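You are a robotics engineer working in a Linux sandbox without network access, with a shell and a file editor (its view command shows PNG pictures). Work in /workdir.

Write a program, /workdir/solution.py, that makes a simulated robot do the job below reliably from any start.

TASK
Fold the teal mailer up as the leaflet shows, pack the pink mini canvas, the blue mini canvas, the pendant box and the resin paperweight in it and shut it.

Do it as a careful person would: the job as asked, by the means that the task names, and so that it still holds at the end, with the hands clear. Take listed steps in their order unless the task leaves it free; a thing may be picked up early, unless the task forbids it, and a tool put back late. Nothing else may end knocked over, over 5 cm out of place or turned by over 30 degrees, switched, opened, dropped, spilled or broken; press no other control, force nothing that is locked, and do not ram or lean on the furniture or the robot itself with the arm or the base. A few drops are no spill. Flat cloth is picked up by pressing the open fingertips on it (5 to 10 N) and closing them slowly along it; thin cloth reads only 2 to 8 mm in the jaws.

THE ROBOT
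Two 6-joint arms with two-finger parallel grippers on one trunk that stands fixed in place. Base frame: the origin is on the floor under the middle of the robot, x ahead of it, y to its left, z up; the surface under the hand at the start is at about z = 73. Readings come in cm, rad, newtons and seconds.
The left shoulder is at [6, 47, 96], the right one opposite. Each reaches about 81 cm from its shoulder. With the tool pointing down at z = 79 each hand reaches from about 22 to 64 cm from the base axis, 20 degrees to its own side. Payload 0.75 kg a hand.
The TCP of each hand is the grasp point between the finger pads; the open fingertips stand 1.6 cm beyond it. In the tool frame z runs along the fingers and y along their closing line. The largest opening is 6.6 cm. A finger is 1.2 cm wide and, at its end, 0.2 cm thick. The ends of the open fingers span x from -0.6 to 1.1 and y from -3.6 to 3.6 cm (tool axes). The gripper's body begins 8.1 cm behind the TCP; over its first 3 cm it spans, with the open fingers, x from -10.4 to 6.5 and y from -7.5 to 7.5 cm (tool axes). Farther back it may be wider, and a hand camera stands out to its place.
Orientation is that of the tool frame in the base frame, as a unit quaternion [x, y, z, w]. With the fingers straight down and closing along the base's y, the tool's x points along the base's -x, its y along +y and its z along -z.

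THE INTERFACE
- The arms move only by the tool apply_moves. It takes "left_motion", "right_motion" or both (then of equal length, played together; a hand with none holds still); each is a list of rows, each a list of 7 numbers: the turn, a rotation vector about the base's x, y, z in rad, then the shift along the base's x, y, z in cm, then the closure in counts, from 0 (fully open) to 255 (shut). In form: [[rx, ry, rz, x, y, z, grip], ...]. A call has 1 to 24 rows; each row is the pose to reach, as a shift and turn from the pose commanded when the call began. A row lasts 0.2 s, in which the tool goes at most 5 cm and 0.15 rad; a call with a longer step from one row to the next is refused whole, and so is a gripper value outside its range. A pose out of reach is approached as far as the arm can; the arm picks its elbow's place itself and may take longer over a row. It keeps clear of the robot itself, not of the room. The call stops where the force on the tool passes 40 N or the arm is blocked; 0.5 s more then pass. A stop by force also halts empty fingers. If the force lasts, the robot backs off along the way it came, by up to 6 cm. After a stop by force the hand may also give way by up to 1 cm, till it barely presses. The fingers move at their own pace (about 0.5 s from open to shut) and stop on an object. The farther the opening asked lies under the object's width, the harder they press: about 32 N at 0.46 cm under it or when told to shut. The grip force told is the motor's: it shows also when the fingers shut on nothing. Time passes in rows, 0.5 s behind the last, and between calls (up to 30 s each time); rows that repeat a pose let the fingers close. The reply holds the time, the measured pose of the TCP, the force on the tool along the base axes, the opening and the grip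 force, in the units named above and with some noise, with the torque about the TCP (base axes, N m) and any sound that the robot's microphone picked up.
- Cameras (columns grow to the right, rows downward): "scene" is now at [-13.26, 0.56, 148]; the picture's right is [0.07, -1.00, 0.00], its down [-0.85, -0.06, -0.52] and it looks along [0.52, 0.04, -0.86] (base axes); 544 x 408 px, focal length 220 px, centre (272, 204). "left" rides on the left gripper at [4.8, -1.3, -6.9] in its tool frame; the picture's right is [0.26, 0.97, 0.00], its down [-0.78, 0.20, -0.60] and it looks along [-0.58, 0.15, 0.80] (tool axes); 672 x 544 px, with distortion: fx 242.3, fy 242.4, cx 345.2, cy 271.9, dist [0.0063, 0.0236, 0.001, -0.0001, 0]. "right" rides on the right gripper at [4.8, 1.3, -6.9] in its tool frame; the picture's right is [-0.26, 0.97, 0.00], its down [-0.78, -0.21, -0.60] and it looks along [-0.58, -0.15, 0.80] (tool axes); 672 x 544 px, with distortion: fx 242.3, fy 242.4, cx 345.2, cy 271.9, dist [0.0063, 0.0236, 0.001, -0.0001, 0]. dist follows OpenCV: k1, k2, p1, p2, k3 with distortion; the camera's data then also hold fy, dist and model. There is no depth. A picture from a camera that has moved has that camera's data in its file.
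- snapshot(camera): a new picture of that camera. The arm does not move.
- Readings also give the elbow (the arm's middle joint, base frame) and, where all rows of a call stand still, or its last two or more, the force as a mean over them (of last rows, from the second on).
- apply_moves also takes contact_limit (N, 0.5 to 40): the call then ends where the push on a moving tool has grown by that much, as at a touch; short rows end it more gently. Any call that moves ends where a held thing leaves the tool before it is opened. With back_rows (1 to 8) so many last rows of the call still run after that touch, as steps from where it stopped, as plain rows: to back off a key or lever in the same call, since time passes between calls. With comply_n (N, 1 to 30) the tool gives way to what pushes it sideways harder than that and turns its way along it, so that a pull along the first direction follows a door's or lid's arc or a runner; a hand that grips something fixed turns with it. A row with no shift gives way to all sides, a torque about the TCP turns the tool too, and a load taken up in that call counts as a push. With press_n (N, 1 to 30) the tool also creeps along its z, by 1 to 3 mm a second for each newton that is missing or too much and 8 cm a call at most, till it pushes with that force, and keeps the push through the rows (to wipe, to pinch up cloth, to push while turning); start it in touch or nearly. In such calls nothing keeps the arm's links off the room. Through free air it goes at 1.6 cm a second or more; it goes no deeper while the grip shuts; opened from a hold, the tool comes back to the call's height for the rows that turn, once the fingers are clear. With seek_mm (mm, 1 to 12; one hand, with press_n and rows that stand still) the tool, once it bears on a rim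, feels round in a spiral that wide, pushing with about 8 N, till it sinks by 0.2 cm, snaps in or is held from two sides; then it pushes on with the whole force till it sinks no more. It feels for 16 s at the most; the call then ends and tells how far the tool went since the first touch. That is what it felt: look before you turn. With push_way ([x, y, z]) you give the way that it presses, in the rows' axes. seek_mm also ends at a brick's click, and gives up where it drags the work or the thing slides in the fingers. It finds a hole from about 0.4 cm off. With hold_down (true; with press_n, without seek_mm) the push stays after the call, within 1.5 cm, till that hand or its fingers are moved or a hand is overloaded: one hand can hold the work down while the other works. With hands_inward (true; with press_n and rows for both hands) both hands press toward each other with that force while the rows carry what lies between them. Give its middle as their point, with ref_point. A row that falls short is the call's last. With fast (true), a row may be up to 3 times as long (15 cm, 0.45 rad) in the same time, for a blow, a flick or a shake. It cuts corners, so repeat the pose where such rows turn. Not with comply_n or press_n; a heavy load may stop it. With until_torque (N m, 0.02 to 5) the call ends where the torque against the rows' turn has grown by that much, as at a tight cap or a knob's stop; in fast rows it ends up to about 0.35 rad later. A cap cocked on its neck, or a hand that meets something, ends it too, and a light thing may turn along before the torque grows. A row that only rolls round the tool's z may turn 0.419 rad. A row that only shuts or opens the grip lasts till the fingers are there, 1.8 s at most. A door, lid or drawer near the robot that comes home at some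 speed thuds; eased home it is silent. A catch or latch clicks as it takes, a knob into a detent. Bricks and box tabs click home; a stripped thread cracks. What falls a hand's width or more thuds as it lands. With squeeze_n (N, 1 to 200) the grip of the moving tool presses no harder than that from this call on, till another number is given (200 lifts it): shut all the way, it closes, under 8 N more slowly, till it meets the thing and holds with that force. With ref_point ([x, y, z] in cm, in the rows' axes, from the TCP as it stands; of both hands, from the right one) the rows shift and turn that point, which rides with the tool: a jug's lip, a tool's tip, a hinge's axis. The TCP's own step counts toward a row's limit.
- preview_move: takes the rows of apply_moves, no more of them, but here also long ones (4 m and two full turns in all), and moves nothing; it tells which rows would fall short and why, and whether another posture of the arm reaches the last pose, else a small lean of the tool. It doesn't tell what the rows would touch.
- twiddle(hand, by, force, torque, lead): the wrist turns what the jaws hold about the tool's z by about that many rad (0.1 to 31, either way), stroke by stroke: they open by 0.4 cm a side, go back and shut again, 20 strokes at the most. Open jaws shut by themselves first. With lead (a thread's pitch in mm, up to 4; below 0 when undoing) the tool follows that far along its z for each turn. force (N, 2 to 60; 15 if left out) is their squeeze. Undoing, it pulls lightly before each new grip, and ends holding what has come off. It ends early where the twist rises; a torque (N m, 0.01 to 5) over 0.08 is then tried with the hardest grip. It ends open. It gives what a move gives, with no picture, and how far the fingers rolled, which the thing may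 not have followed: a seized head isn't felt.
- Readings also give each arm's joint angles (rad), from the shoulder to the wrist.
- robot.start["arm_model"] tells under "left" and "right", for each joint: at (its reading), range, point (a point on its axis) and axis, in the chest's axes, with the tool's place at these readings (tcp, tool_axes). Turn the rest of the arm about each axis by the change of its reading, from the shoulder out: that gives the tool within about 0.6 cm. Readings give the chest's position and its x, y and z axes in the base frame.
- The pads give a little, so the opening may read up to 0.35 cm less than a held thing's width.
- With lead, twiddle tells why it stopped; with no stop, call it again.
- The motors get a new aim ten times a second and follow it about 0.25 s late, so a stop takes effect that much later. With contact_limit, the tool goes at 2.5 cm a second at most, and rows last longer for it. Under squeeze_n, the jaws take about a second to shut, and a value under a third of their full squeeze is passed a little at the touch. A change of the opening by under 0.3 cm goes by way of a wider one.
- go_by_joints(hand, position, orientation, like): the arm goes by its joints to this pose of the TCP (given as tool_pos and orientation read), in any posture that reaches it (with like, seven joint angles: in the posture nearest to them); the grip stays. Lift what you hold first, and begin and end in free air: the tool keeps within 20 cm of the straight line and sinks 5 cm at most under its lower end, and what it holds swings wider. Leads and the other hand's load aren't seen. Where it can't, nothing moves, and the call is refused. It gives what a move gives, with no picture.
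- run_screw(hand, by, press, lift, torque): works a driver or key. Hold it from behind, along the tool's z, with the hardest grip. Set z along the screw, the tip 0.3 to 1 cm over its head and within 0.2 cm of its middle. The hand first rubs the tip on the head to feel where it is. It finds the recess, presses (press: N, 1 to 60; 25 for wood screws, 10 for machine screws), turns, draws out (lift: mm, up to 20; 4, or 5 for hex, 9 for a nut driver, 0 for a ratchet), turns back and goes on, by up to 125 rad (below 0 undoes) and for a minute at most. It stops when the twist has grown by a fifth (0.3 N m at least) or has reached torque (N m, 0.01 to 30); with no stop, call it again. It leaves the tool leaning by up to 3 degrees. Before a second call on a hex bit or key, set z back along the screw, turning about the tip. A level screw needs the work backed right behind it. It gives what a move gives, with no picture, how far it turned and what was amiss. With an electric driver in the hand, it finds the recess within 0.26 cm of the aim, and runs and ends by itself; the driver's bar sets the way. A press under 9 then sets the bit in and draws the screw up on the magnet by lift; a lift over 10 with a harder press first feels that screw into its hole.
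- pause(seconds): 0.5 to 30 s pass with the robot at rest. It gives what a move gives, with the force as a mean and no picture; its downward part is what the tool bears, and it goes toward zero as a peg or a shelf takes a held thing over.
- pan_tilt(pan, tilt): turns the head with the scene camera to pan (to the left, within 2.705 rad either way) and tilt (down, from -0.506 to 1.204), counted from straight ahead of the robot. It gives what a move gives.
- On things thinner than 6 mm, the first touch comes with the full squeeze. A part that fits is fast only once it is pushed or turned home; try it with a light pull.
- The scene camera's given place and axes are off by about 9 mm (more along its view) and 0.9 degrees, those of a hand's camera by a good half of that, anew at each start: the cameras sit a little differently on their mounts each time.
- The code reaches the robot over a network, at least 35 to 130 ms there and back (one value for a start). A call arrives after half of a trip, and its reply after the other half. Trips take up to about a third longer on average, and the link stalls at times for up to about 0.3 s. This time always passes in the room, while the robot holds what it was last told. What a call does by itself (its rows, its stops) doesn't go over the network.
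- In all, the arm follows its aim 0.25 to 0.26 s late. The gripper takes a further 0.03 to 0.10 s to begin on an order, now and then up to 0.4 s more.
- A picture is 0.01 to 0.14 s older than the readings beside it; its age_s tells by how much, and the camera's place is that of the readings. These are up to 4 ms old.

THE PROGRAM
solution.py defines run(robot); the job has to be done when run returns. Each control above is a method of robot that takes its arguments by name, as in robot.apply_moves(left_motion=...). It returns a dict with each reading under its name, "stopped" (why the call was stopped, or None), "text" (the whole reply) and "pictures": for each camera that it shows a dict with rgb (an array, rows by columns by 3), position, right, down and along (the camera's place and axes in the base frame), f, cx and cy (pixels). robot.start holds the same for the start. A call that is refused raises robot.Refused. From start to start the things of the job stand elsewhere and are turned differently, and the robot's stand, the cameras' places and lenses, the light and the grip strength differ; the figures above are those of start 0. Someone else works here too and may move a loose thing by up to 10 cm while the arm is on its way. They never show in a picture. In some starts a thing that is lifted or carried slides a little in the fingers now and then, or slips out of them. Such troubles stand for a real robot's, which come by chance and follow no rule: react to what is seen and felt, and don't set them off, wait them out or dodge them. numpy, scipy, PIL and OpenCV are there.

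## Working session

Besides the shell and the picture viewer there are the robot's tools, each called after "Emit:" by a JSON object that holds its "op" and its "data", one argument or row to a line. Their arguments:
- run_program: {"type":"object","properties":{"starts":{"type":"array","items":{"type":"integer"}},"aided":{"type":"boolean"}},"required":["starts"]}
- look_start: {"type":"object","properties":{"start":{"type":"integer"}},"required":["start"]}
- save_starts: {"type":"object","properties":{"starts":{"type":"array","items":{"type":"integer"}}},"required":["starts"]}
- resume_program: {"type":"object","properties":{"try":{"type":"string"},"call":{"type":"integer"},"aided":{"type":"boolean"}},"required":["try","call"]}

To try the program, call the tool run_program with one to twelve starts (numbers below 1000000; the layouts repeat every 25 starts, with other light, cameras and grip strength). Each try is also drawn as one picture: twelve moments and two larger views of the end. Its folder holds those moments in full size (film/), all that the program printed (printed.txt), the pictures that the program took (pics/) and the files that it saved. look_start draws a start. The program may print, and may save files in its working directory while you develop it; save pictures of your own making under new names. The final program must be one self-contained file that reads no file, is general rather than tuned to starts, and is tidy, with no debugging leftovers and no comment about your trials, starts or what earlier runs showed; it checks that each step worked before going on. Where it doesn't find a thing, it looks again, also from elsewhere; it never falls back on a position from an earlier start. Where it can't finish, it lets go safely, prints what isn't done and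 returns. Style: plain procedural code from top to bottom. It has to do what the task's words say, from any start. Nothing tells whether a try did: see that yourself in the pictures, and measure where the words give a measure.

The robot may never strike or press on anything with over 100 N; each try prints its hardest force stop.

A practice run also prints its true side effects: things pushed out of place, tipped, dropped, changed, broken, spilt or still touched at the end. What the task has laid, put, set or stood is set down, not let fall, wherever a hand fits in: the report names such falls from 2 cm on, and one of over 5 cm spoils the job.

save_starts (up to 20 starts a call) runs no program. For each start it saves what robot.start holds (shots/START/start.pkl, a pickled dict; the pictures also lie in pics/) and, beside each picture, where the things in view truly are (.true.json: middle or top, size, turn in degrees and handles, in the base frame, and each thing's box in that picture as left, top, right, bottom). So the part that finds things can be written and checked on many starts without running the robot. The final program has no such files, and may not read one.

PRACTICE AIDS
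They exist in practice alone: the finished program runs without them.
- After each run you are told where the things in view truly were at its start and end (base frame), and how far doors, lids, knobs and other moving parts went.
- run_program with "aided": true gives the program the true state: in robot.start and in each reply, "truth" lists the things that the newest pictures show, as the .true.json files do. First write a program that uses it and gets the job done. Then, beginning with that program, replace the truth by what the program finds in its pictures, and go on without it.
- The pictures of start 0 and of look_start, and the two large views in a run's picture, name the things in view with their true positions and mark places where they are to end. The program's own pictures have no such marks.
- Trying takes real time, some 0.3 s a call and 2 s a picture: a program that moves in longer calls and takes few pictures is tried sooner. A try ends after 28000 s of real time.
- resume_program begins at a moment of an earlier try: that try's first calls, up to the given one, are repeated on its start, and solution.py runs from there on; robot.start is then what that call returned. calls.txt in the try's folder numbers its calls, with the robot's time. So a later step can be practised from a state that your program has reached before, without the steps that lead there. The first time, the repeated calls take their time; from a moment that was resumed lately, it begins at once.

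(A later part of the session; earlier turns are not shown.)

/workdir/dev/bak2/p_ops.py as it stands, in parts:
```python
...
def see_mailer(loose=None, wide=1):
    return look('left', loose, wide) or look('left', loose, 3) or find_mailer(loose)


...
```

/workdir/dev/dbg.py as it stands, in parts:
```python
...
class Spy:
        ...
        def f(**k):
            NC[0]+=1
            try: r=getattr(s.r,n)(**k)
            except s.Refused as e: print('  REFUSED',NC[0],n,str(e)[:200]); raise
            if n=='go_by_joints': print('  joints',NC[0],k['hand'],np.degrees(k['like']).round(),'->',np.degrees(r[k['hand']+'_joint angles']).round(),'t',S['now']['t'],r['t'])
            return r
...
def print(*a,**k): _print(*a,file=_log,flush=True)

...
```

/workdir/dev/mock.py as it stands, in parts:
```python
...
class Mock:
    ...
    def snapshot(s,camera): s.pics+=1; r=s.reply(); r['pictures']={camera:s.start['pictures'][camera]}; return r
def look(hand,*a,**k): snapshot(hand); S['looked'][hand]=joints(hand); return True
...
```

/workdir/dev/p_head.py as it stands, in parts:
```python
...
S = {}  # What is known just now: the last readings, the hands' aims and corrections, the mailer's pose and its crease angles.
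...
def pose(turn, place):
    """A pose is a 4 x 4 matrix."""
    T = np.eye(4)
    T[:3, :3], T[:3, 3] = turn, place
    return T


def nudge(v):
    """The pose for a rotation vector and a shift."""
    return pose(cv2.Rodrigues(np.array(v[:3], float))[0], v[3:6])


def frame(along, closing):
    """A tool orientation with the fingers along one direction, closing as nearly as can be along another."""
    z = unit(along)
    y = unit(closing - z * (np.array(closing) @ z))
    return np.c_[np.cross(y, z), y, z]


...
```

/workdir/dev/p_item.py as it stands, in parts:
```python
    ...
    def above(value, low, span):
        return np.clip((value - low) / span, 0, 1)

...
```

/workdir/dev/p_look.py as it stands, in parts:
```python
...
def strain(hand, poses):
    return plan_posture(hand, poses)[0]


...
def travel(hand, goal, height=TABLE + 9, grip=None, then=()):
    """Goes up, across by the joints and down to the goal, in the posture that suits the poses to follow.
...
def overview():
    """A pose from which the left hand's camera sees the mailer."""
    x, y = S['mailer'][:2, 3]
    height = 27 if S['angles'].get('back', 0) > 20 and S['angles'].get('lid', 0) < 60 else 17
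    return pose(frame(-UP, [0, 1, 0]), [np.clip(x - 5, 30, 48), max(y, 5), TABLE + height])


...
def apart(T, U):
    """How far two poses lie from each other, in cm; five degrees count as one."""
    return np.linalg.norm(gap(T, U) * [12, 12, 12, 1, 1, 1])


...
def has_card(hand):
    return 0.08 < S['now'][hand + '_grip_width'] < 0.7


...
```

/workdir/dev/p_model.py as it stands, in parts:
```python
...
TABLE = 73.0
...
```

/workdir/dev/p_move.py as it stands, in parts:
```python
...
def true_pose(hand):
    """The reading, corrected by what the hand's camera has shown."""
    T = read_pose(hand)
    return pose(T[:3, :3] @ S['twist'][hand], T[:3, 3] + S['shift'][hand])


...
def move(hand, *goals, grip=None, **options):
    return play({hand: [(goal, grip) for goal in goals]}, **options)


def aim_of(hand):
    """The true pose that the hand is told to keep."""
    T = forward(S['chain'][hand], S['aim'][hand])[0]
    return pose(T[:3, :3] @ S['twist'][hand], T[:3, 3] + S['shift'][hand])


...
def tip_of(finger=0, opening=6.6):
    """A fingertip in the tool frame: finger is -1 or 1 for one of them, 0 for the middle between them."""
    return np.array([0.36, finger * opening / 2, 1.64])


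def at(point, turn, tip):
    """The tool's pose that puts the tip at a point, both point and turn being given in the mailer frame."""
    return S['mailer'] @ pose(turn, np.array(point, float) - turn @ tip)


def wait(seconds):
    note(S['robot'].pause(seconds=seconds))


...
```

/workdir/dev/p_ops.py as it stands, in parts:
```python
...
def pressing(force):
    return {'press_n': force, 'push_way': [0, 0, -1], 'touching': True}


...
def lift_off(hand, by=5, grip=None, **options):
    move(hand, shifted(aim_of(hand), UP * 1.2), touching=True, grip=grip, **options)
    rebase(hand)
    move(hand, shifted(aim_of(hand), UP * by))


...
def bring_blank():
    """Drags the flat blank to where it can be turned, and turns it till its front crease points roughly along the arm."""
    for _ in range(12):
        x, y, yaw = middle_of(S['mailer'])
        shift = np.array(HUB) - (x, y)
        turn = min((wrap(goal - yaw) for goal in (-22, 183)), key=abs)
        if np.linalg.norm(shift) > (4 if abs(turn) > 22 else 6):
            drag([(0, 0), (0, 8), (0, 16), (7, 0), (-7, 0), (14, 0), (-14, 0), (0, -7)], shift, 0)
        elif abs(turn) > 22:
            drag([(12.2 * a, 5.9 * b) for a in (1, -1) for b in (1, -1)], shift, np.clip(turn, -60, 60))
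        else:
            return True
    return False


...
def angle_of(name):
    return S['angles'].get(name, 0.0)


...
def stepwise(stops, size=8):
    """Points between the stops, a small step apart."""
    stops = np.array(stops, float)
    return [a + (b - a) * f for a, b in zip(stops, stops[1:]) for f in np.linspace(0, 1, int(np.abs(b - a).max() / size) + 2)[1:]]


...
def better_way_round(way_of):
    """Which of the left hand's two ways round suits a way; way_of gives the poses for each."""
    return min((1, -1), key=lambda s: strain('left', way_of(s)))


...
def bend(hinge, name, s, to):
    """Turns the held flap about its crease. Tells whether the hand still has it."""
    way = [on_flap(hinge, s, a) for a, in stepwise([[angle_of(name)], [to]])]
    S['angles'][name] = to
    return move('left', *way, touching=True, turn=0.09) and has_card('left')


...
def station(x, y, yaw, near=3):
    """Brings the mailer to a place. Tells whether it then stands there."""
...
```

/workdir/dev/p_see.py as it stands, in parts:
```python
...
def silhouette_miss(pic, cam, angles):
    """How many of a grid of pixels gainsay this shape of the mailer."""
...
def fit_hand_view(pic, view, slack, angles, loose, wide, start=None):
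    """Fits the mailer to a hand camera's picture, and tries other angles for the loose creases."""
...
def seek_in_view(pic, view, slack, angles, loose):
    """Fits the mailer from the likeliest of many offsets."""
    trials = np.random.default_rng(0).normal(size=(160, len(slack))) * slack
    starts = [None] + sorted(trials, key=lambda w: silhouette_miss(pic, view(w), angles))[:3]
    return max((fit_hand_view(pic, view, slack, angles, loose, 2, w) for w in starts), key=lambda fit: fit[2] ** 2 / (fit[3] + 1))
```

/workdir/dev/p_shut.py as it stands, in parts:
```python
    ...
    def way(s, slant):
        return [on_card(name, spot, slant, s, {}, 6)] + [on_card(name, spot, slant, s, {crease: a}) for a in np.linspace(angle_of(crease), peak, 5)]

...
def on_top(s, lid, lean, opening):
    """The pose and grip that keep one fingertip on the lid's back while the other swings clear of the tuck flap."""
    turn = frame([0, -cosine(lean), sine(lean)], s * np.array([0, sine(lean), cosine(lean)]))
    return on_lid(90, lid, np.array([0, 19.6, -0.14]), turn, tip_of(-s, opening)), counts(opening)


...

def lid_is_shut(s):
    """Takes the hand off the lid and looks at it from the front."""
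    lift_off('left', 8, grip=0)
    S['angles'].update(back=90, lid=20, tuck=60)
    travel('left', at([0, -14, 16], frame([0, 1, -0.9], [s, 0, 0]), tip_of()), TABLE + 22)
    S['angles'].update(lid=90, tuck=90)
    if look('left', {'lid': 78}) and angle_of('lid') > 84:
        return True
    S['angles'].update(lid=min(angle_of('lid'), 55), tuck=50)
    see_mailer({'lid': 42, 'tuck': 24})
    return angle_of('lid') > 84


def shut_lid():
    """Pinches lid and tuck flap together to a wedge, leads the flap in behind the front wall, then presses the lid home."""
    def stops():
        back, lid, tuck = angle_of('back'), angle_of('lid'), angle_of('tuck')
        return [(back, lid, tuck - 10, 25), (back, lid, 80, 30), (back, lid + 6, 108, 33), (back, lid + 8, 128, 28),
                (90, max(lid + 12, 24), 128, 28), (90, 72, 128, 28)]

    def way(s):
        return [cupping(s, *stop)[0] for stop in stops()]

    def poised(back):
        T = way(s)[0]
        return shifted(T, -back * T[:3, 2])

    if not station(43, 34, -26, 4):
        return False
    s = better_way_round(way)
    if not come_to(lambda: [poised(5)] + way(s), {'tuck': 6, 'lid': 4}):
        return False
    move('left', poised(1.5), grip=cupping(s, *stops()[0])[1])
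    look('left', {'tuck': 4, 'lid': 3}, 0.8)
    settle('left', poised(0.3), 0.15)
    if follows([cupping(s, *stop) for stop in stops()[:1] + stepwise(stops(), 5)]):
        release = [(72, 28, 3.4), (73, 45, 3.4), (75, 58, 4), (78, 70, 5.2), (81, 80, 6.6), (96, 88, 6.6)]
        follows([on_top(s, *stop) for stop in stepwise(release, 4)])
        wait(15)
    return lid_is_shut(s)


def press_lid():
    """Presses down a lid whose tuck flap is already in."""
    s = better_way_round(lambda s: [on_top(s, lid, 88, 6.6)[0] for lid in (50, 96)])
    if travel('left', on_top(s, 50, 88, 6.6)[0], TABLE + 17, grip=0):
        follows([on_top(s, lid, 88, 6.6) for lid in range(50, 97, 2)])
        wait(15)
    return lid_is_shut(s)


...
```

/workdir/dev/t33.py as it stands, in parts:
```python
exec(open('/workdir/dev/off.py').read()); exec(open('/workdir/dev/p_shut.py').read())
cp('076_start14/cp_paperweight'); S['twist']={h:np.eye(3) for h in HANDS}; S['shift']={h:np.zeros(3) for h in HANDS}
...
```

```bash
cd /workdir; sed -n '/^  147 t251/,$p' runs/091_start53/log.txt | cut -c1-200 | grep -v "settle" | head -50; for s in 55 57 58 59 60 62 63 64 70; do echo "== $s"; sed -n '/CHECKPOINT shut_lid0/,$p' runs/091_start$s/log.txt | grep -E "follows|look[0-9]|lift_off" | sed -E 's/(bear|fear|inner|outer|top)[LR]=[0-9]+ ?//g' | cut -c1-170; done
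```

```text
  147 t251 scoop_up<raise_flap l [-2.5 -7.7  1.5] e0.4 F[-0.  4. -4.] w0.20 | [36.7, 40.6, 73.2] y-36 t0 front=45
  149 t259 scoop_up<raise_flap l [-3.  -7.1  1.9] e0.7 F[-12.   8.  19.] w0.20 | [36.2, 41.3, 73.2] y-38 t0 front=60
  150 t260 unpinch<scoop_up l [-2.8 -7.1  1.7] e0.7 F[-6.  7.  6.] w5.97 | [36.2, 41.3, 73.2] y-38 t0 front=54
  151 t261 scoop_up<raise_flap l [ -2.1 -10.8   8.5] e0.4 F[-1.  3. -9.] w5.97 | [36.2, 41.3, 73.2] y-38 t0 front=54
152 look17 l ok 213/275 err [-1.43 -0.06] 1.4 front=57(54) tw[-0.  -0.3 -0.4] sh[0.  0.  0.2] 0.3s
< 152 scoop_up_front -> None t261 wall401 M[34.77 41.24] -37 
> 152 take_flap_front -1
> 152 come_to 81
  153 t263 travel<come_to l [ -2.3 -10.4   7.2] e0.2 F[ 2. -3.  8.] w4.47 | [36.2, 41.3, 73.2] y-38 t0 front=54
154 look18 l ok 167/226 err [-0.85  1.05] 1.4 front=53(54) tw[-0.2 -0.2  0.2] sh[-0.  -0.1  0.3] 0.2s
   square hand 1.4 head 0.4 err [-0.72  0.93]
< 155 come_to -> True t263 wall408 M[35.48 42.23] -37 
  156 t264 take_flap<fold_front l [-2.7 -7.6  2.5] e0.3 F[ 2. -5.  6.] w4.47 | [36.2, 41.3, 73.2] y-38 t0 front=54
  159 t267 pinch<take_flap l [-2.4 -7.6  2.5] e0.1 F[ 3. -1.  4.] w0.17 | [36.0, 42.0, 73.3] y-37 t1 front=54
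< 159 take_flap_front -> True t267 wall413 M[35.48 42.23] -37 
  STOP 160 stopped in row 24 (left hand): the force on the tool passed its limit at 40 N (the readings are from after the stop); the commande
  160 t273 bend<fold_front l [-2.1 -3.8  2.8] e1.2 F[6. 2. 4.] w0.29 | [34.1, 42.5, 73.5] y-37 t3 back=3 fearL=-8 fearR=-8 front=140
  161 t276 bend<leave_flap l [-2.5 -5.7  3.3] e0.3 F[ 8. -2. -1.] w0.17 | [35.0, 42.7, 73.5] y-38 t4 front=96
  162 t278 unpinch<leave_flap l [-2.4 -5.7  3.2] e0.3 F[11. -3. -7.] w4.44 | [35.1, 42.7, 73.2] y-38 t0 front=75
  163 t279 leave_flap<fold_front l [-2.6 -5.4  8.9] e0.4 F[-2.  0. -9.] w4.44 | [35.1, 42.7, 73.2] y-38 t0 front=75
164 look19 l ok 144/189 err [-0.14 -0.31] 1.1 front=76(75) tw[ 0.9  4.2 -0.1] sh[ 0.  -0.  -0.1] 0.3s
## 164 fold_front -> False t279 wall438 M[34.96 42.39] -37 front=76
## true front=75
CHECKPOINT fold_front1 164 t 278.7
> 164 take_flap_front -1
> 164 come_to 81
  165 t282 travel<come_to l [-2.5 -8.   8.5] e0.2 F[ 2. -0.  6.] w4.44 | [35.1, 42.7, 73.2] y-38 t0 front=75
166 look20 l ok 160/223 err [-0.35  0.82] 0.7 front=72(75) tw[0.1 1.7 0.7] sh[ 0.  -0.1  0.4] 0.1s
   square hand 0.7 head 0.2 err [-0.32  0.79]
< 167 come_to -> True t282 wall444 M[34.78 43.49] -38 
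  168 t283 take_flap<fold_front l [-2.3 -7.   2.9] e0.2 F[ 2. -3.  5.] w4.44 | [35.1, 42.7, 73.2] y-38 t0 front=75
  170 t285 pinch<take_flap l [-2.6 -6.7  3. ] e0.2 F[-3. -0. -3.] w0.17 | [35.2, 43.1, 73.4] y-38 t1 front=73
< 170 take_flap_front -> True t285 wall449 M[34.78 43.49] -38 
  STOP 171 stopped in row 20 (left hand): the force on the tool passed its limit at 40 N (the readings are from after the stop); the commande
  171 t290 bend<fold_front l [-2.  -3.7  2.8] e1.2 F[2. 2. 5.] w0.29 | [34.2, 43.4, 73.6] y-38 t4 back=4 fearL=-8 fearR=-8 front=140
  172 t294 bend<leave_flap l [-2.4 -5.6  3.1] e0.2 F[11. -2. -8.] w0.17 | [34.9, 43.4, 73.4] y-38 t2 front=94
  173 t295 unpinch<leave_flap l [-2.4 -5.7  3.1] e0.3 F[ 8. -0. -8.] w4.55 | [34.9, 43.4, 73.2] y-38 t0 front=79
  174 t296 leave_flap<fold_front l [-2.4 -5.6  9.1] e0.1 F[-3. -1. -9.] w4.55 | [34.9, 43.4, 73.2] y-38 t0 front=79
175 look21 l ok 136/185 err [ 0.03 -0.15] 0.8 front=80(79) tw[ 0.9  2.4 -0.1] sh[-0.   0.  -0.2] 0.3s
## 175 fold_front -> False t296 wall473 M[34.93 43.25] -37 front=80
## true front=79
### END 15 left ['fold the front wall up'] t 295.7
== 55
595 look69 l ok 137/150 err [-0.13  0.13] 1.0 lid=-1(1) tuck=53(53) tw[ 1.5 -1.1  0.7] sh[ 0.  -0.1  0.5] 0.2s
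598 look70 l ok 127/137 err [0.13 0.33] 2.5 lid=0(1) tuck=53(53) tw[ 0.6 -0.7 -0.2] sh[ 0.  -0.   0.4] 0.2s
  601 t1222 follows<shut_lid l [-0.3 -2.7  7.7] e0.5 F[-8.  6.  5.] w3.48 | [44.3, 36.8, 73.1] y-29 t0 back=91 front=90 lid=67 tuck=134 wingL=88 wingR=88
  602 t1226 follows<shut_lid l [-0.1 -5.3  5.5] e0.8 F[ 3. -3. 12.] w6.59 | [44.0, 35.9, 73.1] y-29 t0 back=91 front=89 lid=91 tuck=89 wingL=89 wingR=89
  604 t1242 lift_off<lid_is_shut l [-0.3 -5.3  6.1] e0.5 F[-1.  0. -8.] w6.59 | [43.9, 35.9, 73.1] y-29 t0 back=91 front=89 lid=91 tuck=89 wingL=89 wingR=89
  605 t1244 lift_off<lid_is_shut l [-0.2 -5.3 14.2] e0.1 F[-1.  1. -7.] w6.59 | [43.9, 35.9, 73.1] y-29 t0 back=91 front=89 lid=91 tuck=89 wingL=89 wingR=89
607 look71 l ok 152/178 err [ 0.09 -0.85] 0.5 lid=91(91) tw[-5.4 -1.1  1.7] sh[0. 0. 0.] 0.4s
== 57
624 look78 l ok 136/144 err [-0.11 -0.18] 0.4 lid=1(1) tuck=47(50) tw[-1.4 -1.5  0.5] sh[ 0.   0.  -0.1] 0.2s
627 look79 l ok 125/135 err [-0.13 -0.19] 0.9 lid=1(1) tuck=48(50) tw[-0.9 -0.7  0.3] sh[ 0.  -0.  -0.1] 0.2s
  631 t1245 follows<shut_lid l [-0.2 -2.6  7.6] e0.6 F[-7.  8.  6.] w3.31 | [42.5, 33.0, 73.1] y-30 t0 back=91 front=87 lid=69 tuck=134 wingL=88 wingR=88
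  632 t1250 follows<shut_lid l [-0.1 -5.1  5.2] e0.5 F[ 4. -3. 11.] w6.61 | [42.7, 32.5, 73.1] y-29 t0 back=91 front=87 lid=91 tuck=88 wingL=89 wingR=89
  634 t1266 lift_off<lid_is_shut l [-0.4 -5.2  6.2] e0.5 F[-2.  2. -8.] w6.61 | [42.4, 32.6, 73.1] y-30 t0 back=91 front=87 lid=91 tuck=88 wingL=89 wingR=89
  635 t1267 lift_off<lid_is_shut l [-0.2 -5.2 14.2] e0.2 F[-1.  1. -9.] w6.61 | [42.4, 32.6, 73.1] y-30 t0 back=91 front=87 lid=91 tuck=88 wingL=89 wingR=89
637 look80 l ok 169/195 err [0.46 0.57] 2.4 lid=92(91) tw[-0.2  1.9  0. ] sh[ 0.   0.  -0.7] 0.5s
== 58
688 look81 l ok 149/160 err [-0.23 -0.66] 0.4 lid=2(1) tuck=44(47) tw[-0.3  1.4 -1.1] sh[ 0.   0.1 -0.5] 0.2s
691 look82 l ok 110/120 err [ 0.14 -1.07] 0.2 lid=2(1) tuck=45(47) tw[ 0.3  0.3 -0.1] sh[-0.   0.  -0.3] 0.2s
  695 t1338 follows<shut_lid l [ 0.1  1.1 13.5] e12.4 F[-3. -0.  0.] w3.52 | [44.1, 33.0, 73.1] y-31 t0 back=91 front=86 lid=20 tuck=120 wingL=86 wingR=85
  696 t1339 follows<shut_lid l [ 0.   1.2 13.5] e12.4 F[ 8. -5.  3.] w3.80 | [44.0, 33.1, 73.1] y-31 t0 back=91 front=86 lid=19 tuck=120 wingL=86 wingR=85
  697 t1344 follows<shut_lid l [-0.2 -2.4  7.3] e0.4 F[-9.  8.  4.] w3.25 | [44.3, 33.2, 73.1] y-32 t0 back=91 front=86 lid=70 tuck=120 wingL=88 wingR=88
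  698 t1349 follows<shut_lid l [-0.2 -5.   4.8] e0.3 F[ 2. -2. 12.] w6.60 | [44.3, 33.3, 73.1] y-32 t0 front=86 lid=91 tuck=88 wingL=89 wingR=89
  700 t1365 lift_off<lid_is_shut l [-0.3 -5.1  6.1] e0.4 F[-2.  2. -7.] w6.58 | [44.3, 33.3, 73.1] y-32 t0 front=86 lid=91 tuck=88 wingL=89 wingR=89
  701 t1366 lift_off<lid_is_shut l [-0.2 -5.2 14.2] e0.2 F[ 0.  1. -7.] w6.58 | [44.3, 33.3, 73.1] y-32 t0 front=86 lid=91 tuck=88 wingL=89 wingR=89
703 look83 l ok 177/198 err [-0.27  1.11] 1.8 lid=135(91) tw[ 2.5 -0.6 -1.1] sh[ 0.  -0.1 -0. ] 0.5s
== 59
610 look75 l ok 152/160 err [-0.33 -0.51] -0.1 lid=1(1) tuck=46(48) tw[ 1.7  1.9 -0.5] sh[-0.   0.  -0.2] 0.2s
613 look76 l ok 108/119 err [ 0.09 -0.65] 1.4 lid=1(1) tuck=46(48) tw[ 1.1  0.8 -0.6] sh[-0.  -0.  -0.1] 0.1s
  616 t1220 follows<shut_lid l [ 0.1  4.5 15.9] e19.0 F[-13.  -0.   0.] w3.46 | [44.9, 35.3, 73.1] y-29 t0 back=86 front=87 lid=8 tuck=102 wingL=86 wingR=85
  618 t1227 follows<shut_lid l [-0.2 -2.5  7. ] e0.5 F[-10.   8.   6.] w3.46 | [45.3, 35.1, 73.1] y-30 t0 back=91 front=87 lid=68 tuck=127 wingL=88 wingR=88
  619 t1232 follows<shut_lid l [-0.  -5.   4.9] e0.3 F[ 2. -1. 16.] w6.61 | [45.2, 34.9, 73.1] y-31 t0 back=91 front=87 lid=91 tuck=88 wingL=89 wingR=89
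  621 t1248 lift_off<lid_is_shut l [-0.3 -5.2  5.6] e0.5 F[-3.  1. -8.] w6.61 | [45.1, 34.9, 73.1] y-31 t0 back=91 front=87 lid=91 tuck=88 wingL=89 wingR=89
  622 t1249 lift_off<lid_is_shut l [-0.1 -5.  13.5] e0.3 F[-3.  1. -8.] w6.61 | [45.1, 34.9, 73.1] y-31 t0 back=91 front=87 lid=91 tuck=88 wingL=89 wingR=89
624 look77 l ok 149/173 err [-0.38  0.53] 1.7 lid=91(91) tw[-0.7 -3.7 -0.5] sh[ 0.  -0.   0.1] 0.5s
== 60
610 look77 l ok 160/173 err [-0.28 -0.32] -0.4 lid=1(1) tuck=45(47) tw[-0.1  2.6 -1.3] sh[-0.   0.1 -0.4] 0.2s
613 look78 l ok 104/118 err [-0.14 -0.38] -0.3 lid=1(1) tuck=45(47) tw[ 0.5  1.9 -0.8] sh[-0.   0.  -0.5] 0.2s
  617 t1255 follows<shut_lid l [-0.4 -2.7  7.8] e0.7 F[-9.  6.  6.] w3.38 | [45.2, 34.4, 73.1] y-34 t0 back=91 front=88 lid=63 tuck=118 wingL=88 wingR=88
  618 t1260 follows<shut_lid l [-0.3 -5.4  5.3] e0.7 F[ 1. -1.  8.] w6.60 | [45.2, 34.5, 73.1] y-35 t0 back=91 front=88 lid=86 tuck=93 wingL=89 wingR=89
  620 t1276 lift_off<lid_is_shut l [-0.5 -5.5  6.4] e0.7 F[-1.  1. -8.] w6.60 | [45.2, 34.5, 73.1] y-35 t0 back=91 front=88 lid=88 tuck=91 wingL=89 wingR=89
  621 t1278 lift_off<lid_is_shut l [-0.2 -5.4 14.3] e0.2 F[ 0. -1. -8.] w6.60 | [45.2, 34.5, 73.1] y-35 t0 back=91 front=88 lid=88 tuck=91 wingL=89 wingR=89
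624 look79 l ok 160/169 err [-0.6   1.11] 2.3 lid=91(88) tw[ 2.2 -4.2 -1.9] sh[ 0.  -0.1  0.1] 0.4s
== 62
608 look73 l ok 154/166 err [-0.38 -0.59] 0.2 lid=2(1) tuck=45(47) tw[ 2.4  0.5 -0.2] sh[ 0.   0.1 -0.1] 0.2s
611 look74 l ok 127/134 err [-0.36 -0.69] 0.5 lid=2(1) tuck=45(47) tw[ 1.9  0.4 -0.2] sh[ 0.   0.  -0.1] 0.2s
  614 t1260 follows<shut_lid l [ 0.1  4.4 15.5] e18.4 F[-13.   0.   3.] w3.28 | [45.2, 35.0, 73.1] y-32 t0 back=87 front=88 lid=7 tuck=112 wingL=86 wingR=85
  616 t1267 follows<shut_lid l [-0.2 -2.4  7. ] e0.6 F[-6.  7.  6.] w3.34 | [45.1, 34.5, 73.1] y-32 t0 back=91 front=88 lid=67 tuck=140 wingL=88 wingR=88
  617 t1272 follows<shut_lid l [-0.1 -4.9  5. ] e0.4 F[-1.  0. 18.] w6.60 | [44.8, 34.3, 73.1] y-32 t0 back=91 front=88 lid=91 tuck=88 wingL=89 wingR=89
  619 t1289 lift_off<lid_is_shut l [-0.3 -5.1  5.6] e0.5 F[ 4. -2. -8.] w6.57 | [44.6, 34.3, 73.1] y-32 t0 back=91 front=88 lid=91 tuck=89 wingL=89 wingR=89
  620 t1290 lift_off<lid_is_shut l [-0.2 -5.1 13.6] e0.1 F[ 0.  1. -7.] w6.57 | [44.6, 34.3, 73.1] y-32 t0 back=91 front=88 lid=91 tuck=89 wingL=89 wingR=89
622 look75 l ok 132/182 err [-0.08  0.41] 0.2 lid=90(91) tw[-0.9 -3.7  0. ] sh[ 0.   0.  -0.2] 0.4s
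== 63
643 look75 l ok 147/159 err [-0.42 -0.75] 0.3 lid=2(1) tuck=43(45) tw[ 0.6  2.  -0.8] sh[-0.   0.1 -0.6] 0.2s
646 look76 l ok 106/115 err [-0.01 -1.04] 0.4 lid=2(1) tuck=43(45) tw[ 0.6  0.9 -0.3] sh[-0.   0.  -0.4] 0.2s
  649 t1287 follows<shut_lid l [-0.2 -2.5  7.7] e0.6 F[-6.  7.  5.] w3.44 | [45.1, 33.3, 73.2] y-36 t0 back=91 front=86 lid=66 tuck=114 wingL=88 wingR=88
  650 t1292 follows<shut_lid l [-0.2 -5.2  5.2] e0.6 F[ 3. -1.  7.] w6.55 | [45.0, 33.3, 73.1] y-36 t0 back=91 front=86 lid=88 tuck=91 wingL=89 wingR=89
  652 t1308 lift_off<lid_is_shut l [-0.3 -5.2  6.4] e0.5 F[-1.  1. -8.] w6.55 | [44.9, 33.3, 73.1] y-36 t0 back=91 front=86 lid=90 tuck=90 wingL=89 wingR=89
  653 t1310 lift_off<lid_is_shut l [-0.1 -5.2 14.3] e0.2 F[-1.  0. -6.] w6.55 | [44.9, 33.3, 73.1] y-36 t0 back=91 front=86 lid=90 tuck=90 wingL=89 wingR=89
655 look77 l ok 162/183 err [-0.42  1.31] 2.2 lid=112(90) tw[ 1.8 -2.6 -1.5] sh[ 0.  -0.1 -0.1] 0.5s
== 64
564 look73 l ok 132/140 err [-0.31  0.06] 0.5 lid=-2(1) tuck=54(55) tw[ 0.6 -2.5  1.3] sh[ 0.1 -0.   0.5] 0.2s
567 look74 l ok 125/139 err [-0.05  0.19] 1.9 lid=-1(1) tuck=54(55) tw[ 0.  -1.9  0.4] sh[ 0.  -0.   0.5] 0.1s
  570 t1161 follows<shut_lid l [-0.  -2.6  7.9] e0.7 F[-7.  8.  7.] w3.15 | [42.8, 33.9, 73.1] y-28 t0 back=91 front=89 lid=68 tuck=148 wingL=88 wingR=88
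  571 t1165 follows<shut_lid l [ 0.1 -5.1  5.9] e1.1 F[-8.  3. 22.] w6.59 | [43.0, 33.2, 73.1] y-28 t0 back=91 front=89 lid=91 tuck=89 wingL=89 wingR=89
  573 t1182 lift_off<lid_is_shut l [-0.  -5.3  6. ] e0.3 F[-2.  1. -9.] w6.59 | [43.0, 33.2, 73.2] y-28 t0 back=91 front=89 lid=90 tuck=89 wingL=89 wingR=89
  574 t1183 lift_off<lid_is_shut l [ 0.1 -5.3 14. ] e0.1 F[-0.  1. -8.] w6.59 | [43.0, 33.2, 73.1] y-28 t0 back=91 front=89 lid=90 tuck=89 wingL=89 wingR=89
576 look75 l ok 169/193 err [ 0.58 -0.12] 0.4 lid=92(90) tw[-4.6  1.9  1.6] sh[ 0.   0.1 -0.5] 0.4s
== 70
714 look85 l ok 125/143 err [-0.5  -0.54] 0.8 tuck=48(52) lid=-1(1) tw[ 1.2 -2.1  0.9] sh[0.1 0.  0.3] 0.2s
717 look86 l ok 122/138 err [-0.5  -0.45] 0.7 tuck=41(52) lid=-1(1) tw[ 0.9 -1.5  0.5] sh[ 0.  -0.   0.1] 0.3s
  722 t1415 follows<shut_lid l [-0.2 -2.6  7.8] e0.8 F[ 5. -8. -4.] w3.39 | [43.5, 36.5, 73.1] y-29 t0 back=91 front=90 lid=73 tuck=102 wingL=88 wingR=88
  723 t1415 follows<shut_lid l [-0.1 -2.6  7.7] e0.4 F[-8.  8.  5.] w3.42 | [43.5, 36.5, 73.1] y-29 t0 back=91 front=90 lid=74 tuck=102 wingL=88 wingR=88
  724 t1420 follows<shut_lid l [ 0.2 -5.1  5.3] e0.6 F[ 2. -0. 12.] w6.56 | [43.4, 36.2, 73.1] y-29 t0 front=89 lid=91 tuck=89 wingL=89 wingR=89
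  726 t1436 lift_off<lid_is_shut l [-0.1 -5.3  6.1] e0.3 F[-3.  2. -8.] w6.56 | [43.3, 36.2, 73.1] y-29 t0 front=89 lid=91 tuck=89 wingL=89 wingR=89
  727 t1437 lift_off<lid_is_shut l [-0.1 -5.3 14. ] e0.1 F[-1.  1. -9.] w6.56 | [43.3, 36.2, 73.1] y-29 t0 front=89 lid=91 tuck=89 wingL=89 wingR=89
729 look87 l ok 170/205 err [ 1.   -0.16] -0.4 lid=92(91) tw[-2.8  1.9  1. ] sh[-0.1 -0.1 -0.6] 0.5s
```

```bash
cd /workdir; for d in runs/087_start* runs/091_start*; do echo "$d $(grep -B1 -m1 '> [0-9]* scoop_up_front' $d/log.txt | head -1 | sed 's/.*M\[/[/') body:$(sed -n '1,/CHECKPOINT fold_back0/p' $d/log.txt | grep -c "robot's body") all:$(grep -c "robot's body" $d/log.txt) oor:$(grep -c "out of reach" $d/log.txt) take:$(grep -m1 '< [0-9]* take_flap_front' $d/log.txt | sed 's/.*M\[/[/')"; done; cat dev/p_see.py
```

```text
runs/087_start25 [43.07 38.08] -7  body:0 all:0 oor:2 take:[43.29 37.88] -5 
runs/087_start27 [38.96 34.72] -12  body:0 all:0 oor:0 take:[38.47 34.98] -15 
runs/087_start29 [40.32 37.03] -159  body:0 all:0 oor:0 take:[40.8  36.46] -160 
runs/087_start31 [41.03 35.35] -22  body:0 all:0 oor:2 take:[40.8  35.38] -23 
runs/087_start36 [39.7 36.5] -20  body:0 all:0 oor:4 take:[39.69 36.33] -18 
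runs/087_start40 [38.88 42.73] -177  body:0 all:0 oor:1 take:[38.08 42.49] -176 
runs/087_start41 [39.51 40.21] -175  body:0 all:0 oor:0 take:[39.14 40.32] -176 
runs/087_start42 [40.2  37.95] -27  body:0 all:0 oor:0 take:[39.79 38.29] -28 
runs/087_start43 [38.74 42.34] 164  body:0 all:0 oor:0 take:[39.14 42.88] 161 
runs/087_start44 [38.63 42.2 ] -169  body:0 all:0 oor:0 take:[38.35 43.22] -172 
runs/087_start47 [40.13 39.95] -177  body:0 all:0 oor:0 take:[40.62 40.15] -179 
runs/087_start48 [41.3  38.23] -38  body:0 all:0 oor:1 take:[41.4  37.87] -35 
runs/091_start51 [39.44 38.14] -22  body:0 all:0 oor:3 take:[41.21 37.3 ] -22 
runs/091_start53 [35.18 37.46] -35  body:20 all:20 oor:20 take:[35.48 42.23] -37 
runs/091_start55 [39.71 35.31] -25  body:0 all:0 oor:0 take:[39.26 34.63] -22 
runs/091_start57 [37.68 37.69] -177  body:0 all:0 oor:2 take:[37.59 38.21] -178 
runs/091_start58 [36.84 38.26] -2  body:0 all:0 oor:2 take:[36.7  38.51] -5 
runs/091_start59 [38.81 35.5 ] 0  body:0 all:0 oor:0 take:[38.09 36.07] 1 
runs/091_start60 [41.79 36.2 ] -180  body:0 all:0 oor:0 take:[42.65 36.55] 178 
runs/091_start62 [37.4 37.1] -2  body:0 all:0 oor:0 take:[36.93 37.34] -2 
runs/091_start63 [40.41 38.55] -26  body:0 all:0 oor:2 take:[40.23 39.58] -27 
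runs/091_start64 [44.28 37.73] -20  body:0 all:0 oor:0 take:[44.38 37.19] -18 
runs/091_start70 [39.87 35.66] -162  body:0 all:0 oor:0 take:[38.97 34.92] -161 
runs/091_start74 [39.7 39.3] -32  body:0 all:0 oor:2 take:[38.76 40.45] -35 


# ---------------------------------------------------------------- finding the mailer
def silhouette_miss(pic, cam, angles):
    """How many of a grid of pixels gainsay this shape of the mailer."""
    if 'grid' not in channels(pic):
        h, w = pic['teal'].shape
        step = 2 if w < 600 else 6
        v, u = np.mgrid[2:h:step, 2:w:step].reshape(2, -1)
        pale = (pic['light'] > 0.4) & ~pic['is_teal']
        pic['grid'] = rays_of(pic, np.eye(4), np.c_[u, v].astype(float)), pic['is_teal'][v, u], pale[v, u]
    rays, teal, pale = pic['grid']
    hit = cast(fold(angles), cam[:3, 3], rays @ cam[:3, :3].T) >= 0
    return int(np.sum(hit & pale) + np.sum(~hit & teal))


def search_mailer(pic, angles, yaws):
    """For each yaw, the place at which the mailer covers most teal in a picture of the head's camera; the likeliest first."""
    cam, points = camera_of(channels(pic)), surface(angles)
    score = cv2.GaussianBlur(pic['is_teal'] - 1.0 * ((pic['light'] > 0.4) & ~pic['is_teal']), (0, 0), 1.2).astype(np.float32)
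    places = np.array([(x, y, TABLE) for x in np.arange(20, 64, 1.5) for y in np.arange(-14, 60, 1.5)])
    found = []
    for yaw in yaws:
        total = sample(score, project(pic, cam, places[:, None] + points @ turn_about(UP, yaw).T)).mean(1)
        found.append(flat_pose(*places[total.argmax(), :2], yaw))
    return sorted(found, key=lambda T: silhouette_miss(pic, np.linalg.inv(T) @ cam, angles))


def level(T):
    return flat_pose(T[0, 3], T[1, 3], yaw_of(T))


def mailer_in_scene(pic, angles, yaws):
    """The mailer's pose in a picture of the head's camera, or None."""
    fits = []
    for T in search_mailer(pic, angles, yaws)[:5]:
        cam = np.linalg.inv(T) @ camera_of(pic)
        w, _, matched, total = fit_view(pic, lambda w: nudge(w) @ cam, [0.004, 0.004, 0.1, 2, 2, 0.6], angles, {}, (6, 4, 3, 3))
        fits.append((matched, total, level(T @ np.linalg.inv(nudge(w)))))
    matched, total, T = max(fits, key=lambda f: f[0])
    return T if matched > 0.3 * total and matched > 40 else None


def fit_hand_view(pic, view, slack, angles, loose, wide, start=None):
    """Fits the mailer to a hand camera's picture, and tries other angles for the loose creases."""
    reaches = (40, 28, 18, 12, 8, 5, 3, 3) if wide > 1 else (20, 12, 8, 5, 3, 3)
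    near = {name: min(doubt, 8) for name, doubt in loose.items()}
    best = fit_view(pic, view, slack, angles, near, reaches, start)
    tried = {**dict.fromkeys(loose, 0.0), **best[1]}
    for name, doubt in loose.items():
        if doubt > 8:
            options = [a for a in angles.get(name, 0.0) + np.arange(-doubt, doubt + 1, 6.0) if a > -6] + [tried[name]]
            tried[name] = min(options, key=lambda a: silhouette_miss(pic, view(best[0]), {**tried, name: a}))
    if any(tried[name] != best[1].get(name) for name in loose):
        other = fit_view(pic, view, slack, tried, near, reaches[-5:], best[0])
        best = min(best, other, key=lambda f: silhouette_miss(pic, view(f[0]), f[1]))
    return best


def seek_in_view(pic, view, slack, angles, loose):
    """Fits the mailer from the likeliest of many offsets."""
    trials = np.random.default_rng(0).normal(size=(160, len(slack))) * slack
    starts = [None] + sorted(trials, key=lambda w: silhouette_miss(pic, view(w), angles))[:3]
    return max((fit_hand_view(pic, view, slack, angles, loose, 2, w) for w in starts), key=lambda fit: fit[2] ** 2 / (fit[3] + 1))
```

```bash
cd /workdir; grep -h "bend<fold_front" runs/09*_start*/log.txt runs/087*/log.txt | awk '{for(i=1;i<=NF;i++) if($i~/^e[0-9]/) printf "%s ",$i}'; echo; for d in runs/091_start*; do echo $d $(sed -n '/CHECKPOINT shut_lid0/,/come_to/p' $d/log.txt | grep -c carry) $(grep -A1 "travel<lid_is_shut" $d/log.txt | grep -o "look[0-9]*"); done; for d in runs/087_start*; do echo $d $(grep -A1 "travel<lid_is_shut\|travel<shut_lid" $d/log.txt | grep look | cut -c1-90); done
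cat > dev/t_lid.py <<'E'
exec(open('/workdir/dev/off.py').read())
import glob,re,sys,time
cases=[]
for d in sorted(glob.glob('/workdir/runs/091_start*')+glob.glob('/workdir/runs/087_start*')+glob.glob('/workdir/runs/090_start*')):
    try: L=open(d+'/log.txt').read().split('\n')
    except: continue
    for i,l in enumerate(L):
        if re.search('travel<(lid_is_shut|shut_lid)',l) and 'look' in L[i+1]: cases.append((d,int(re.search(r'look(\d+)',L[i+1]).group(1))))
def load(d,n):
    p=pickle.load(open(f'{d}/look{n:03d}.pkl','rb')); f=sorted(glob.glob(d+'/cp_shut_lid0.pkl')) or ['/workdir/runs/082_start14/cp_poised.pkl']
    S.clear(); S.update(pickle.load(open(f[0],'rb'))[0]); S['angles']=dict(p['before']); S['mailer']=np.eye(4)
    S['twist']['left']=np.eye(3); S['usual']['left']=np.eye(3); S['shift']['left']=np.zeros(3); S['looked']={'left':np.ones(6)*1.5}
    T=p['guess']@np.linalg.inv(S['mount']['left'])
    S['now']={'left_tool_pos':T[:3,3],'left_orientation':Rot.from_matrix(T[:3,:3]).as_quat(),'left_joint angles':np.zeros(7)}
    globals()['snapshot']=lambda h:p['pic']
    return p
if __name__=='__main__':
  for d,n in cases[int(sys.argv[1])::2]:
    p=load(d,n); out=f"{d[-11:]} {n} true {p['truth']['lid']:.0f}/{p['truth']['tuck']:.0f} "
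    pic=p['pic']; g=p['guess']; m=S['mount']['left']; T=g@np.linalg.inv(m)
    view=lambda w: np.linalg.inv(nudge([0,0,*w[:3],0]))@pose(T[:3,:3]@cv2.Rodrigues(w[3:6])[0],T[:3,3]+w[6:])@m
    slack=np.r_[0.1,2.4,2.4,[0.055]*3,0.6,0.6,0.45]
    for lid,tuck in ((90,90),(76,100),(55,55),(35,55),(12,58)):
        A={**p['before'],'lid':lid,'tuck':tuck}
        w,a,mt,tot=fit_hand_view(pic,view,slack,A,{'lid':4},2)
        out+=f"| {lid}:{a['lid']:.0f} {mt}/{tot} s{silhouette_miss(pic,view(w),a)} "
    print(out,flush=True)
E
cd dev; (python3 t_lid.py 0 & python3 t_lid.py 1; wait) | sort
```

```text
e0.7 e1.2 e1.2 e0.8 e0.7 e1.2 e0.9 e0.7 e0.7 e1.0 e0.8 e0.9 e1.5 e0.8 e1.0 e0.8 e0.7 e0.7 e1.1 e0.6 e0.7 e0.7 e0.8 e0.8 e0.7 
runs/091_start51 0 look92 look94
runs/091_start53 0
runs/091_start55 0 look71
runs/091_start57 0 look80
runs/091_start58 0 look83
runs/091_start59 0 look77
runs/091_start60 0 look79
runs/091_start62 0 look75
runs/091_start63 0 look77
runs/091_start64 0 look75
runs/091_start70 0 look87
runs/091_start74 0 look87 look94
runs/087_start25 684 look81 l ok 158/178 err [ 1.03 -0.79] -1.8 lid=11(10) tw[-3.3 4. 3.3] sh[-0. 0. 698 look85 l ok 178/209 err [ 0.43 -0.56] 0.0 lid=19(19) tw[-3.8 4.7 1.9] sh[-0. 0. -
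runs/087_start27 709 look84 l ok 101/159 err [-2.48 -0.79] 0.8 lid=61(55) tw[ 1.3 -2.1 -0.4] sh[-0. -0. 0.
runs/087_start29
runs/087_start31
runs/087_start36 674 look84 l ok 118/151 err [ 0.89 -0.82] -1.8 lid=56(55) tw[-2.8 1. 2.6] sh[-0. -0.
runs/087_start40 518 look67 l ok 134/174 err [ 0.66 -0.53] -2.0 lid=27(23) tw[-4.1 -2.3 1.3] sh[-0. 0. 542 look74 l ok 123/156 err [ 0.73 -1.08] -2.5 lid=57(55) tw[-1.9 -1.2 1.9] sh[-0. -0. 0
runs/087_start41 657 look84 l ok 131/164 err [-0.05 -0.73] 0.3 lid=57(55) tw[-3.8 0.7 1.6] sh[-0.1 -0.1 679 look91 l ok 132/164 err [-0.29 -0.78] 0.5 lid=57(55) tw[-2.3 0.4 0.7] sh[-0.1 -0.1
runs/087_start42
runs/087_start43 811 look89 l ok 75/139 err [-0.36 -0.39] 4.9 lid=59(55) tw[ 3. 1.6 -2.1] sh[-0. -0. -0.]
runs/087_start44 651 look79 l ok 130/180 err [-1.12 0.43] 1.8 lid=10(19) tw[ 1. -6.8 -1.6] sh[ 0. -0. 675 look86 l ok 94/154 err [-1.74 -2.42] 2.0 lid=61(55) tw[ 0.1 -1.6 -1.3] sh[ 0. -0. -0.] 698 look93 l ok 135/178 err [-1.34 1.1 ] 3.1 lid=53(57) tw[ 1.5 -7.2 -1.5] sh[-0. -0.
runs/087_start47 636 look74 l ok 123/167 err [-0.74 0.93] 2.6 lid=57(55) tw[ 0.6 0.2 -0.9] sh[-0. -0.1 -
runs/087_start48 726 look78 l ok 117/154 err [ 1.19 -0.9 ] -2.7 lid=56(55) tw[-2.7 4.3 2.9] sh[-0. -0.
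087_start25 81 true 10/59 | 90:90 127/141 s477 | 76:82 126/147 s478 | 55:59 66/129 s548 | 35:38 109/160 s270 | 12:11 202/217 s72 
087_start25 85 true 19/62 | 90:90 118/132 s444 | 76:82 118/136 s441 | 55:57 87/126 s378 | 35:36 109/163 s170 | 12:23 159/205 s72 
087_start27 84 true 55/30 | 90:90 87/120 s224 | 76:77 90/116 s224 | 55:58 123/169 s131 | 35:37 90/206 s292 | 12:13 89/197 s438 
087_start36 84 true 55/47 | 90:90 95/164 s290 | 76:78 94/167 s296 | 55:57 119/157 s177 | 35:39 84/186 s313 | 12:12 84/216 s479 
087_start40 67 true 23/63 | 90:90 89/95 s521 | 76:82 87/99 s522 | 55:57 63/97 s427 | 35:28 125/165 s138 | 12:25 145/199 s145 
087_start40 74 true 55/50 | 90:90 95/174 s266 | 76:74 90/181 s331 | 55:57 124/160 s128 | 35:42 81/178 s273 | 12:12 84/215 s473 
087_start41 84 true 55/38 | 90:90 76/176 s252 | 76:78 106/195 s257 | 55:57 127/171 s118 | 35:36 90/197 s265 | 12:12 87/210 s393 
087_start41 91 true 55/30 | 90:90 91/139 s262 | 76:79 92/139 s261 | 55:57 128/170 s175 | 35:57 128/170 s174 | 12:12 91/193 s445 
087_start43 89 true 55/38 | 90:90 65/195 s385 | 76:76 105/196 s437 | 55:58 120/167 s315 | 35:38 88/195 s493 | 12:12 83/242 s674 
087_start44 79 true 19/58 | 90:90 15/100 s1316 | 76:76 16/103 s1273 | 55:54 21/133 s1048 | 35:41 52/181 s934 | 12:13 13/176 s1137 
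087_start44 86 true 55/38 | 90:90 67/177 s570 | 76:67 122/246 s525 | 55:57 137/176 s315 | 35:38 106/211 s469 | 12:12 101/211 s608 
087_start44 93 true 57/7 | 90:90 93/119 s304 | 76:74 99/117 s301 | 55:54 134/182 s138 | 35:36 97/212 s256 | 12:12 92/204 s401 
087_start47 74 true 55/32 | 90:90 88/165 s329 | 76:76 86/171 s324 | 55:58 117/170 s243 | 35:51 97/180 s273 | 12:10 91/215 s520 
087_start48 78 true 55/37 | 90:90 91/179 s269 | 76:78 93/187 s270 | 55:57 119/157 s167 | 35:44 49/152 s609 | 12:12 20/180 s946 
090_start14 17 true 91/89 | 90:90 168/180 s112 | 76:82 165/183 s114 | 55:65 89/145 s224 | 35:33 96/185 s502 | 12:12 113/210 s609 
091_start51 92 true 91/89 | 90:90 30/136 s1507 | 76:76 0/182 s1025 | 55:56 42/160 s420 | 35:36 37/145 s1143 | 12:12 7/194 s1140 
091_start51 94 true 91/89 | 90:90 164/185 s223 | 76:80 158/189 s227 | 55:61 87/146 s331 | 35:35 91/171 s653 | 12:12 107/210 s796 
091_start55 71 true 91/89 | 90:90 152/178 s111 | 76:79 143/177 s114 | 55:67 89/125 s154 | 35:35 88/180 s506 | 12:12 103/209 s608 
091_start57 80 true 91/88 | 90:90 178/199 s196 | 76:81 170/200 s195 | 55:55 83/151 s414 | 35:34 98/194 s536 | 12:12 117/226 s647 
091_start58 83 true 91/88 | 90:90 178/201 s164 | 76:80 169/197 s165 | 55:68 102/138 s194 | 35:34 109/200 s534 | 12:12 131/249 s652 
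091_start59 77 true 91/88 | 90:90 150/173 s454 | 76:79 141/172 s455 | 55:51 67/153 s680 | 35:33 89/181 s787 | 12:12 107/211 s907 
091_start60 79 true 88/91 | 90:90 160/170 s441 | 76:80 156/179 s442 | 55:50 83/165 s637 | 35:34 91/170 s739 | 12:12 109/203 s855 
091_start62 75 true 91/89 | 90:90 133/182 s181 | 76:79 133/182 s186 | 55:56 68/154 s426 | 35:35 77/186 s590 | 12:12 86/216 s697 
091_start63 77 true 90/90 | 90:90 162/184 s122 | 76:80 155/185 s123 | 55:65 126/158 s225 | 35:34 93/202 s533 | 12:12 114/239 s655 
091_start64 75 true 90/89 | 90:90 164/193 s113 | 76:82 160/196 s109 | 55:66 95/149 s233 | 35:36 69/199 s550 | 12:12 110/221 s640 
091_start70 87 true 91/89 | 90:90 182/205 s206 | 76:81 177/199 s205 | 55:63 60/159 s341 | 35:35 96/201 s499 | 12:12 126/235 s600 
091_start74 87 true 12/62 | 90:90 30/71 s1450 | 76:80 21/72 s1396 | 55:56 13/72 s1178 | 35:43 33/87 s1273 | 12:12 25/141 s1225 
091_start74 94 true 90/89 | 90:90 143/167 s183 | 76:79 133/168 s189 | 55:55 38/190 s1110 | 35:35 40/221 s1228 | 12:12 40/271 s1331 
```

```bash
cd /workdir/dev; mkdir -p old91; cp p_*.py dbg.py old91/; python3 - <<'E'
import re
def sub(f,a,b):
    s=open(f).read(); assert s.count(a)==1,(f,a,s.count(a)); open(f,'w').write(s.replace(a,b))
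s=open('p_shut.py').read()
i=s.index('def lid_is_shut'); j=s.index('def shut_lid')
s=s[:i]+'''def see_lid():
    """Finds out whether the lid is shut, hangs on its tuck flap or stands open. Tells whether the mailer was recognised."""
    pic, before, T = snapshot('left'), S['mailer'], true_pose('left')

    def view(w):
        return np.linalg.inv(before @ nudge([0, 0, *w[:3], 0])) @ pose(T[:3, :3] @ cv2.Rodrigues(w[3:6])[0], T[:3, 3] + w[6:]) @ S['mount']['left']

    slack = np.array([0.07, 1.8, 1.8, 0.055, 0.055, 0.055, 0.5, 0.5, 0.45])
    fits = [seek_in_view(pic, view, slack, {**S['angles'], 'lid': lid, 'tuck': tuck}, {'lid': 6}) for lid, tuck in ((90, 90), (55, 45), (30, 58), (12, 58))]
    _, angles, matched, total = min(fits, key=lambda fit: silhouette_miss(pic, view(fit[0]), fit[1]))
    if matched > max(40, 0.55 * total):
        S['angles'] = angles
    return matched > max(40, 0.55 * total)


def lid_is_shut(s):
    """Presses the lid for a while, takes the hand off and looks at it from the front, or else from above."""
    if apart(true_pose('left'), on_top(s, 91, 88, 6.6)[0]) < 2.5:
        move('left', *[aim_of('left')] * 12, **pressing(11))
        wait(14)
    lift_off('left', 8, grip=0)
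    S['angles'].update(back=90, lid=20, tuck=60)
    travel('left', at([0, -14, 16], frame([0, 1, -0.9], [s, 0, 0]), tip_of()), TABLE + 22)
    seen = see_lid() or (travel('left', overview(), TABLE + 22) and see_lid())
    if not seen or angle_of('lid') < 84:
        see_mailer({'lid': 12 if seen else 78, 'tuck': 24})
    return angle_of('lid') >= 84


'''+s[j:]
s=s.replace('''stepwise(release, 4)])
        wait(15)
''','''stepwise(release, 4)])
''').replace('''range(50, 97, 2)])
        wait(15)
''','''range(50, 97, 2)])
''')
open('p_shut.py','w').write(s)
sub('p_shut.py','''    if not station(43, 34, -26, 4):
        return False
    s = better_way_round(way)''','''    if not station(43, 34, -26, 10 if strain('left', way(better_way_round(way))) < 1.2 else 4):
        return False
    s = better_way_round(way)''')
sub('p_ops.py','''        if np.linalg.norm(shift) > (4 if abs(turn) > 22 else 6):''','''        cramped = S['mailer'][0, 3] + min(-15.5, -34 * S['mailer'][0, 1]) < 20
        if np.linalg.norm(shift) > (4 if abs(turn) > 22 else 6) or (cramped and abs(turn) < 8):''')
sub('p_ops.py','''        elif abs(turn) > 22:
''','''        elif abs(turn) > 22 or cramped:
''')
sub('p_ops.py','''    return move('left', *way, touching=True, turn=0.09) and has_card('left')''','''    move('left', *way, touching=True, turn=0.09)
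    return has_card('left') and apart(true_pose('left'), way[-1]) < 2.5''')
E
cat > t_lid2.py <<'E'
__name__='x'
exec(open('/workdir/dev/t_lid.py').read())
for d,n in cases[int(sys.argv[1])::2]:
    p=load(d,n); t=time.process_time(); S['angles'].update(lid=20,tuck=60); ok=see_lid()
    print(f"{d[-11:]} {n} true {p['truth']['lid']:.0f}/{p['truth']['tuck']:.0f} ->",ok,round(angle_of('lid')),f'{time.process_time()-t:.1f}s',flush=True)
E
(timeout 170 python3 t_lid2.py 0 & timeout 170 python3 t_lid2.py 1; wait) | sort
```

```text
087_start25 81 true 10/59 -> True 11 5.7s
087_start25 85 true 19/62 -> True 23 5.7s
087_start27 84 true 55/30 -> True 58 5.5s
087_start36 84 true 55/47 -> True 57 5.4s
087_start40 67 true 23/63 -> True 27 5.7s
087_start40 74 true 55/50 -> True 57 5.7s
087_start41 84 true 55/38 -> True 57 5.8s
087_start41 91 true 55/30 -> True 57 5.7s
087_start43 89 true 55/38 -> True 58 5.4s
087_start44 79 true 19/58 -> True 21 5.3s
087_start44 86 true 55/38 -> True 57 5.3s
087_start44 93 true 57/7 -> True 54 5.3s
087_start47 74 true 55/32 -> True 58 5.4s
087_start48 78 true 55/37 -> True 57 5.5s
090_start14 17 true 91/89 -> True 91 5.5s
091_start51 92 true 91/89 -> True 91 5.6s
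091_start51 94 true 91/89 -> True 91 5.4s
091_start55 71 true 91/89 -> True 91 5.4s
091_start57 80 true 91/88 -> True 90 5.5s
091_start58 83 true 91/88 -> True 90 5.7s
091_start59 77 true 91/88 -> True 90 5.6s
091_start60 79 true 88/91 -> True 90 5.7s
091_start62 75 true 91/89 -> True 90 5.7s
091_start63 77 true 90/90 -> True 90 5.8s
091_start64 75 true 90/89 -> True 91 5.7s
091_start70 87 true 91/89 -> True 90 5.8s
091_start74 87 true 12/62 -> False 20 5.0s
091_start74 94 true 90/89 -> True 90 5.1s
```

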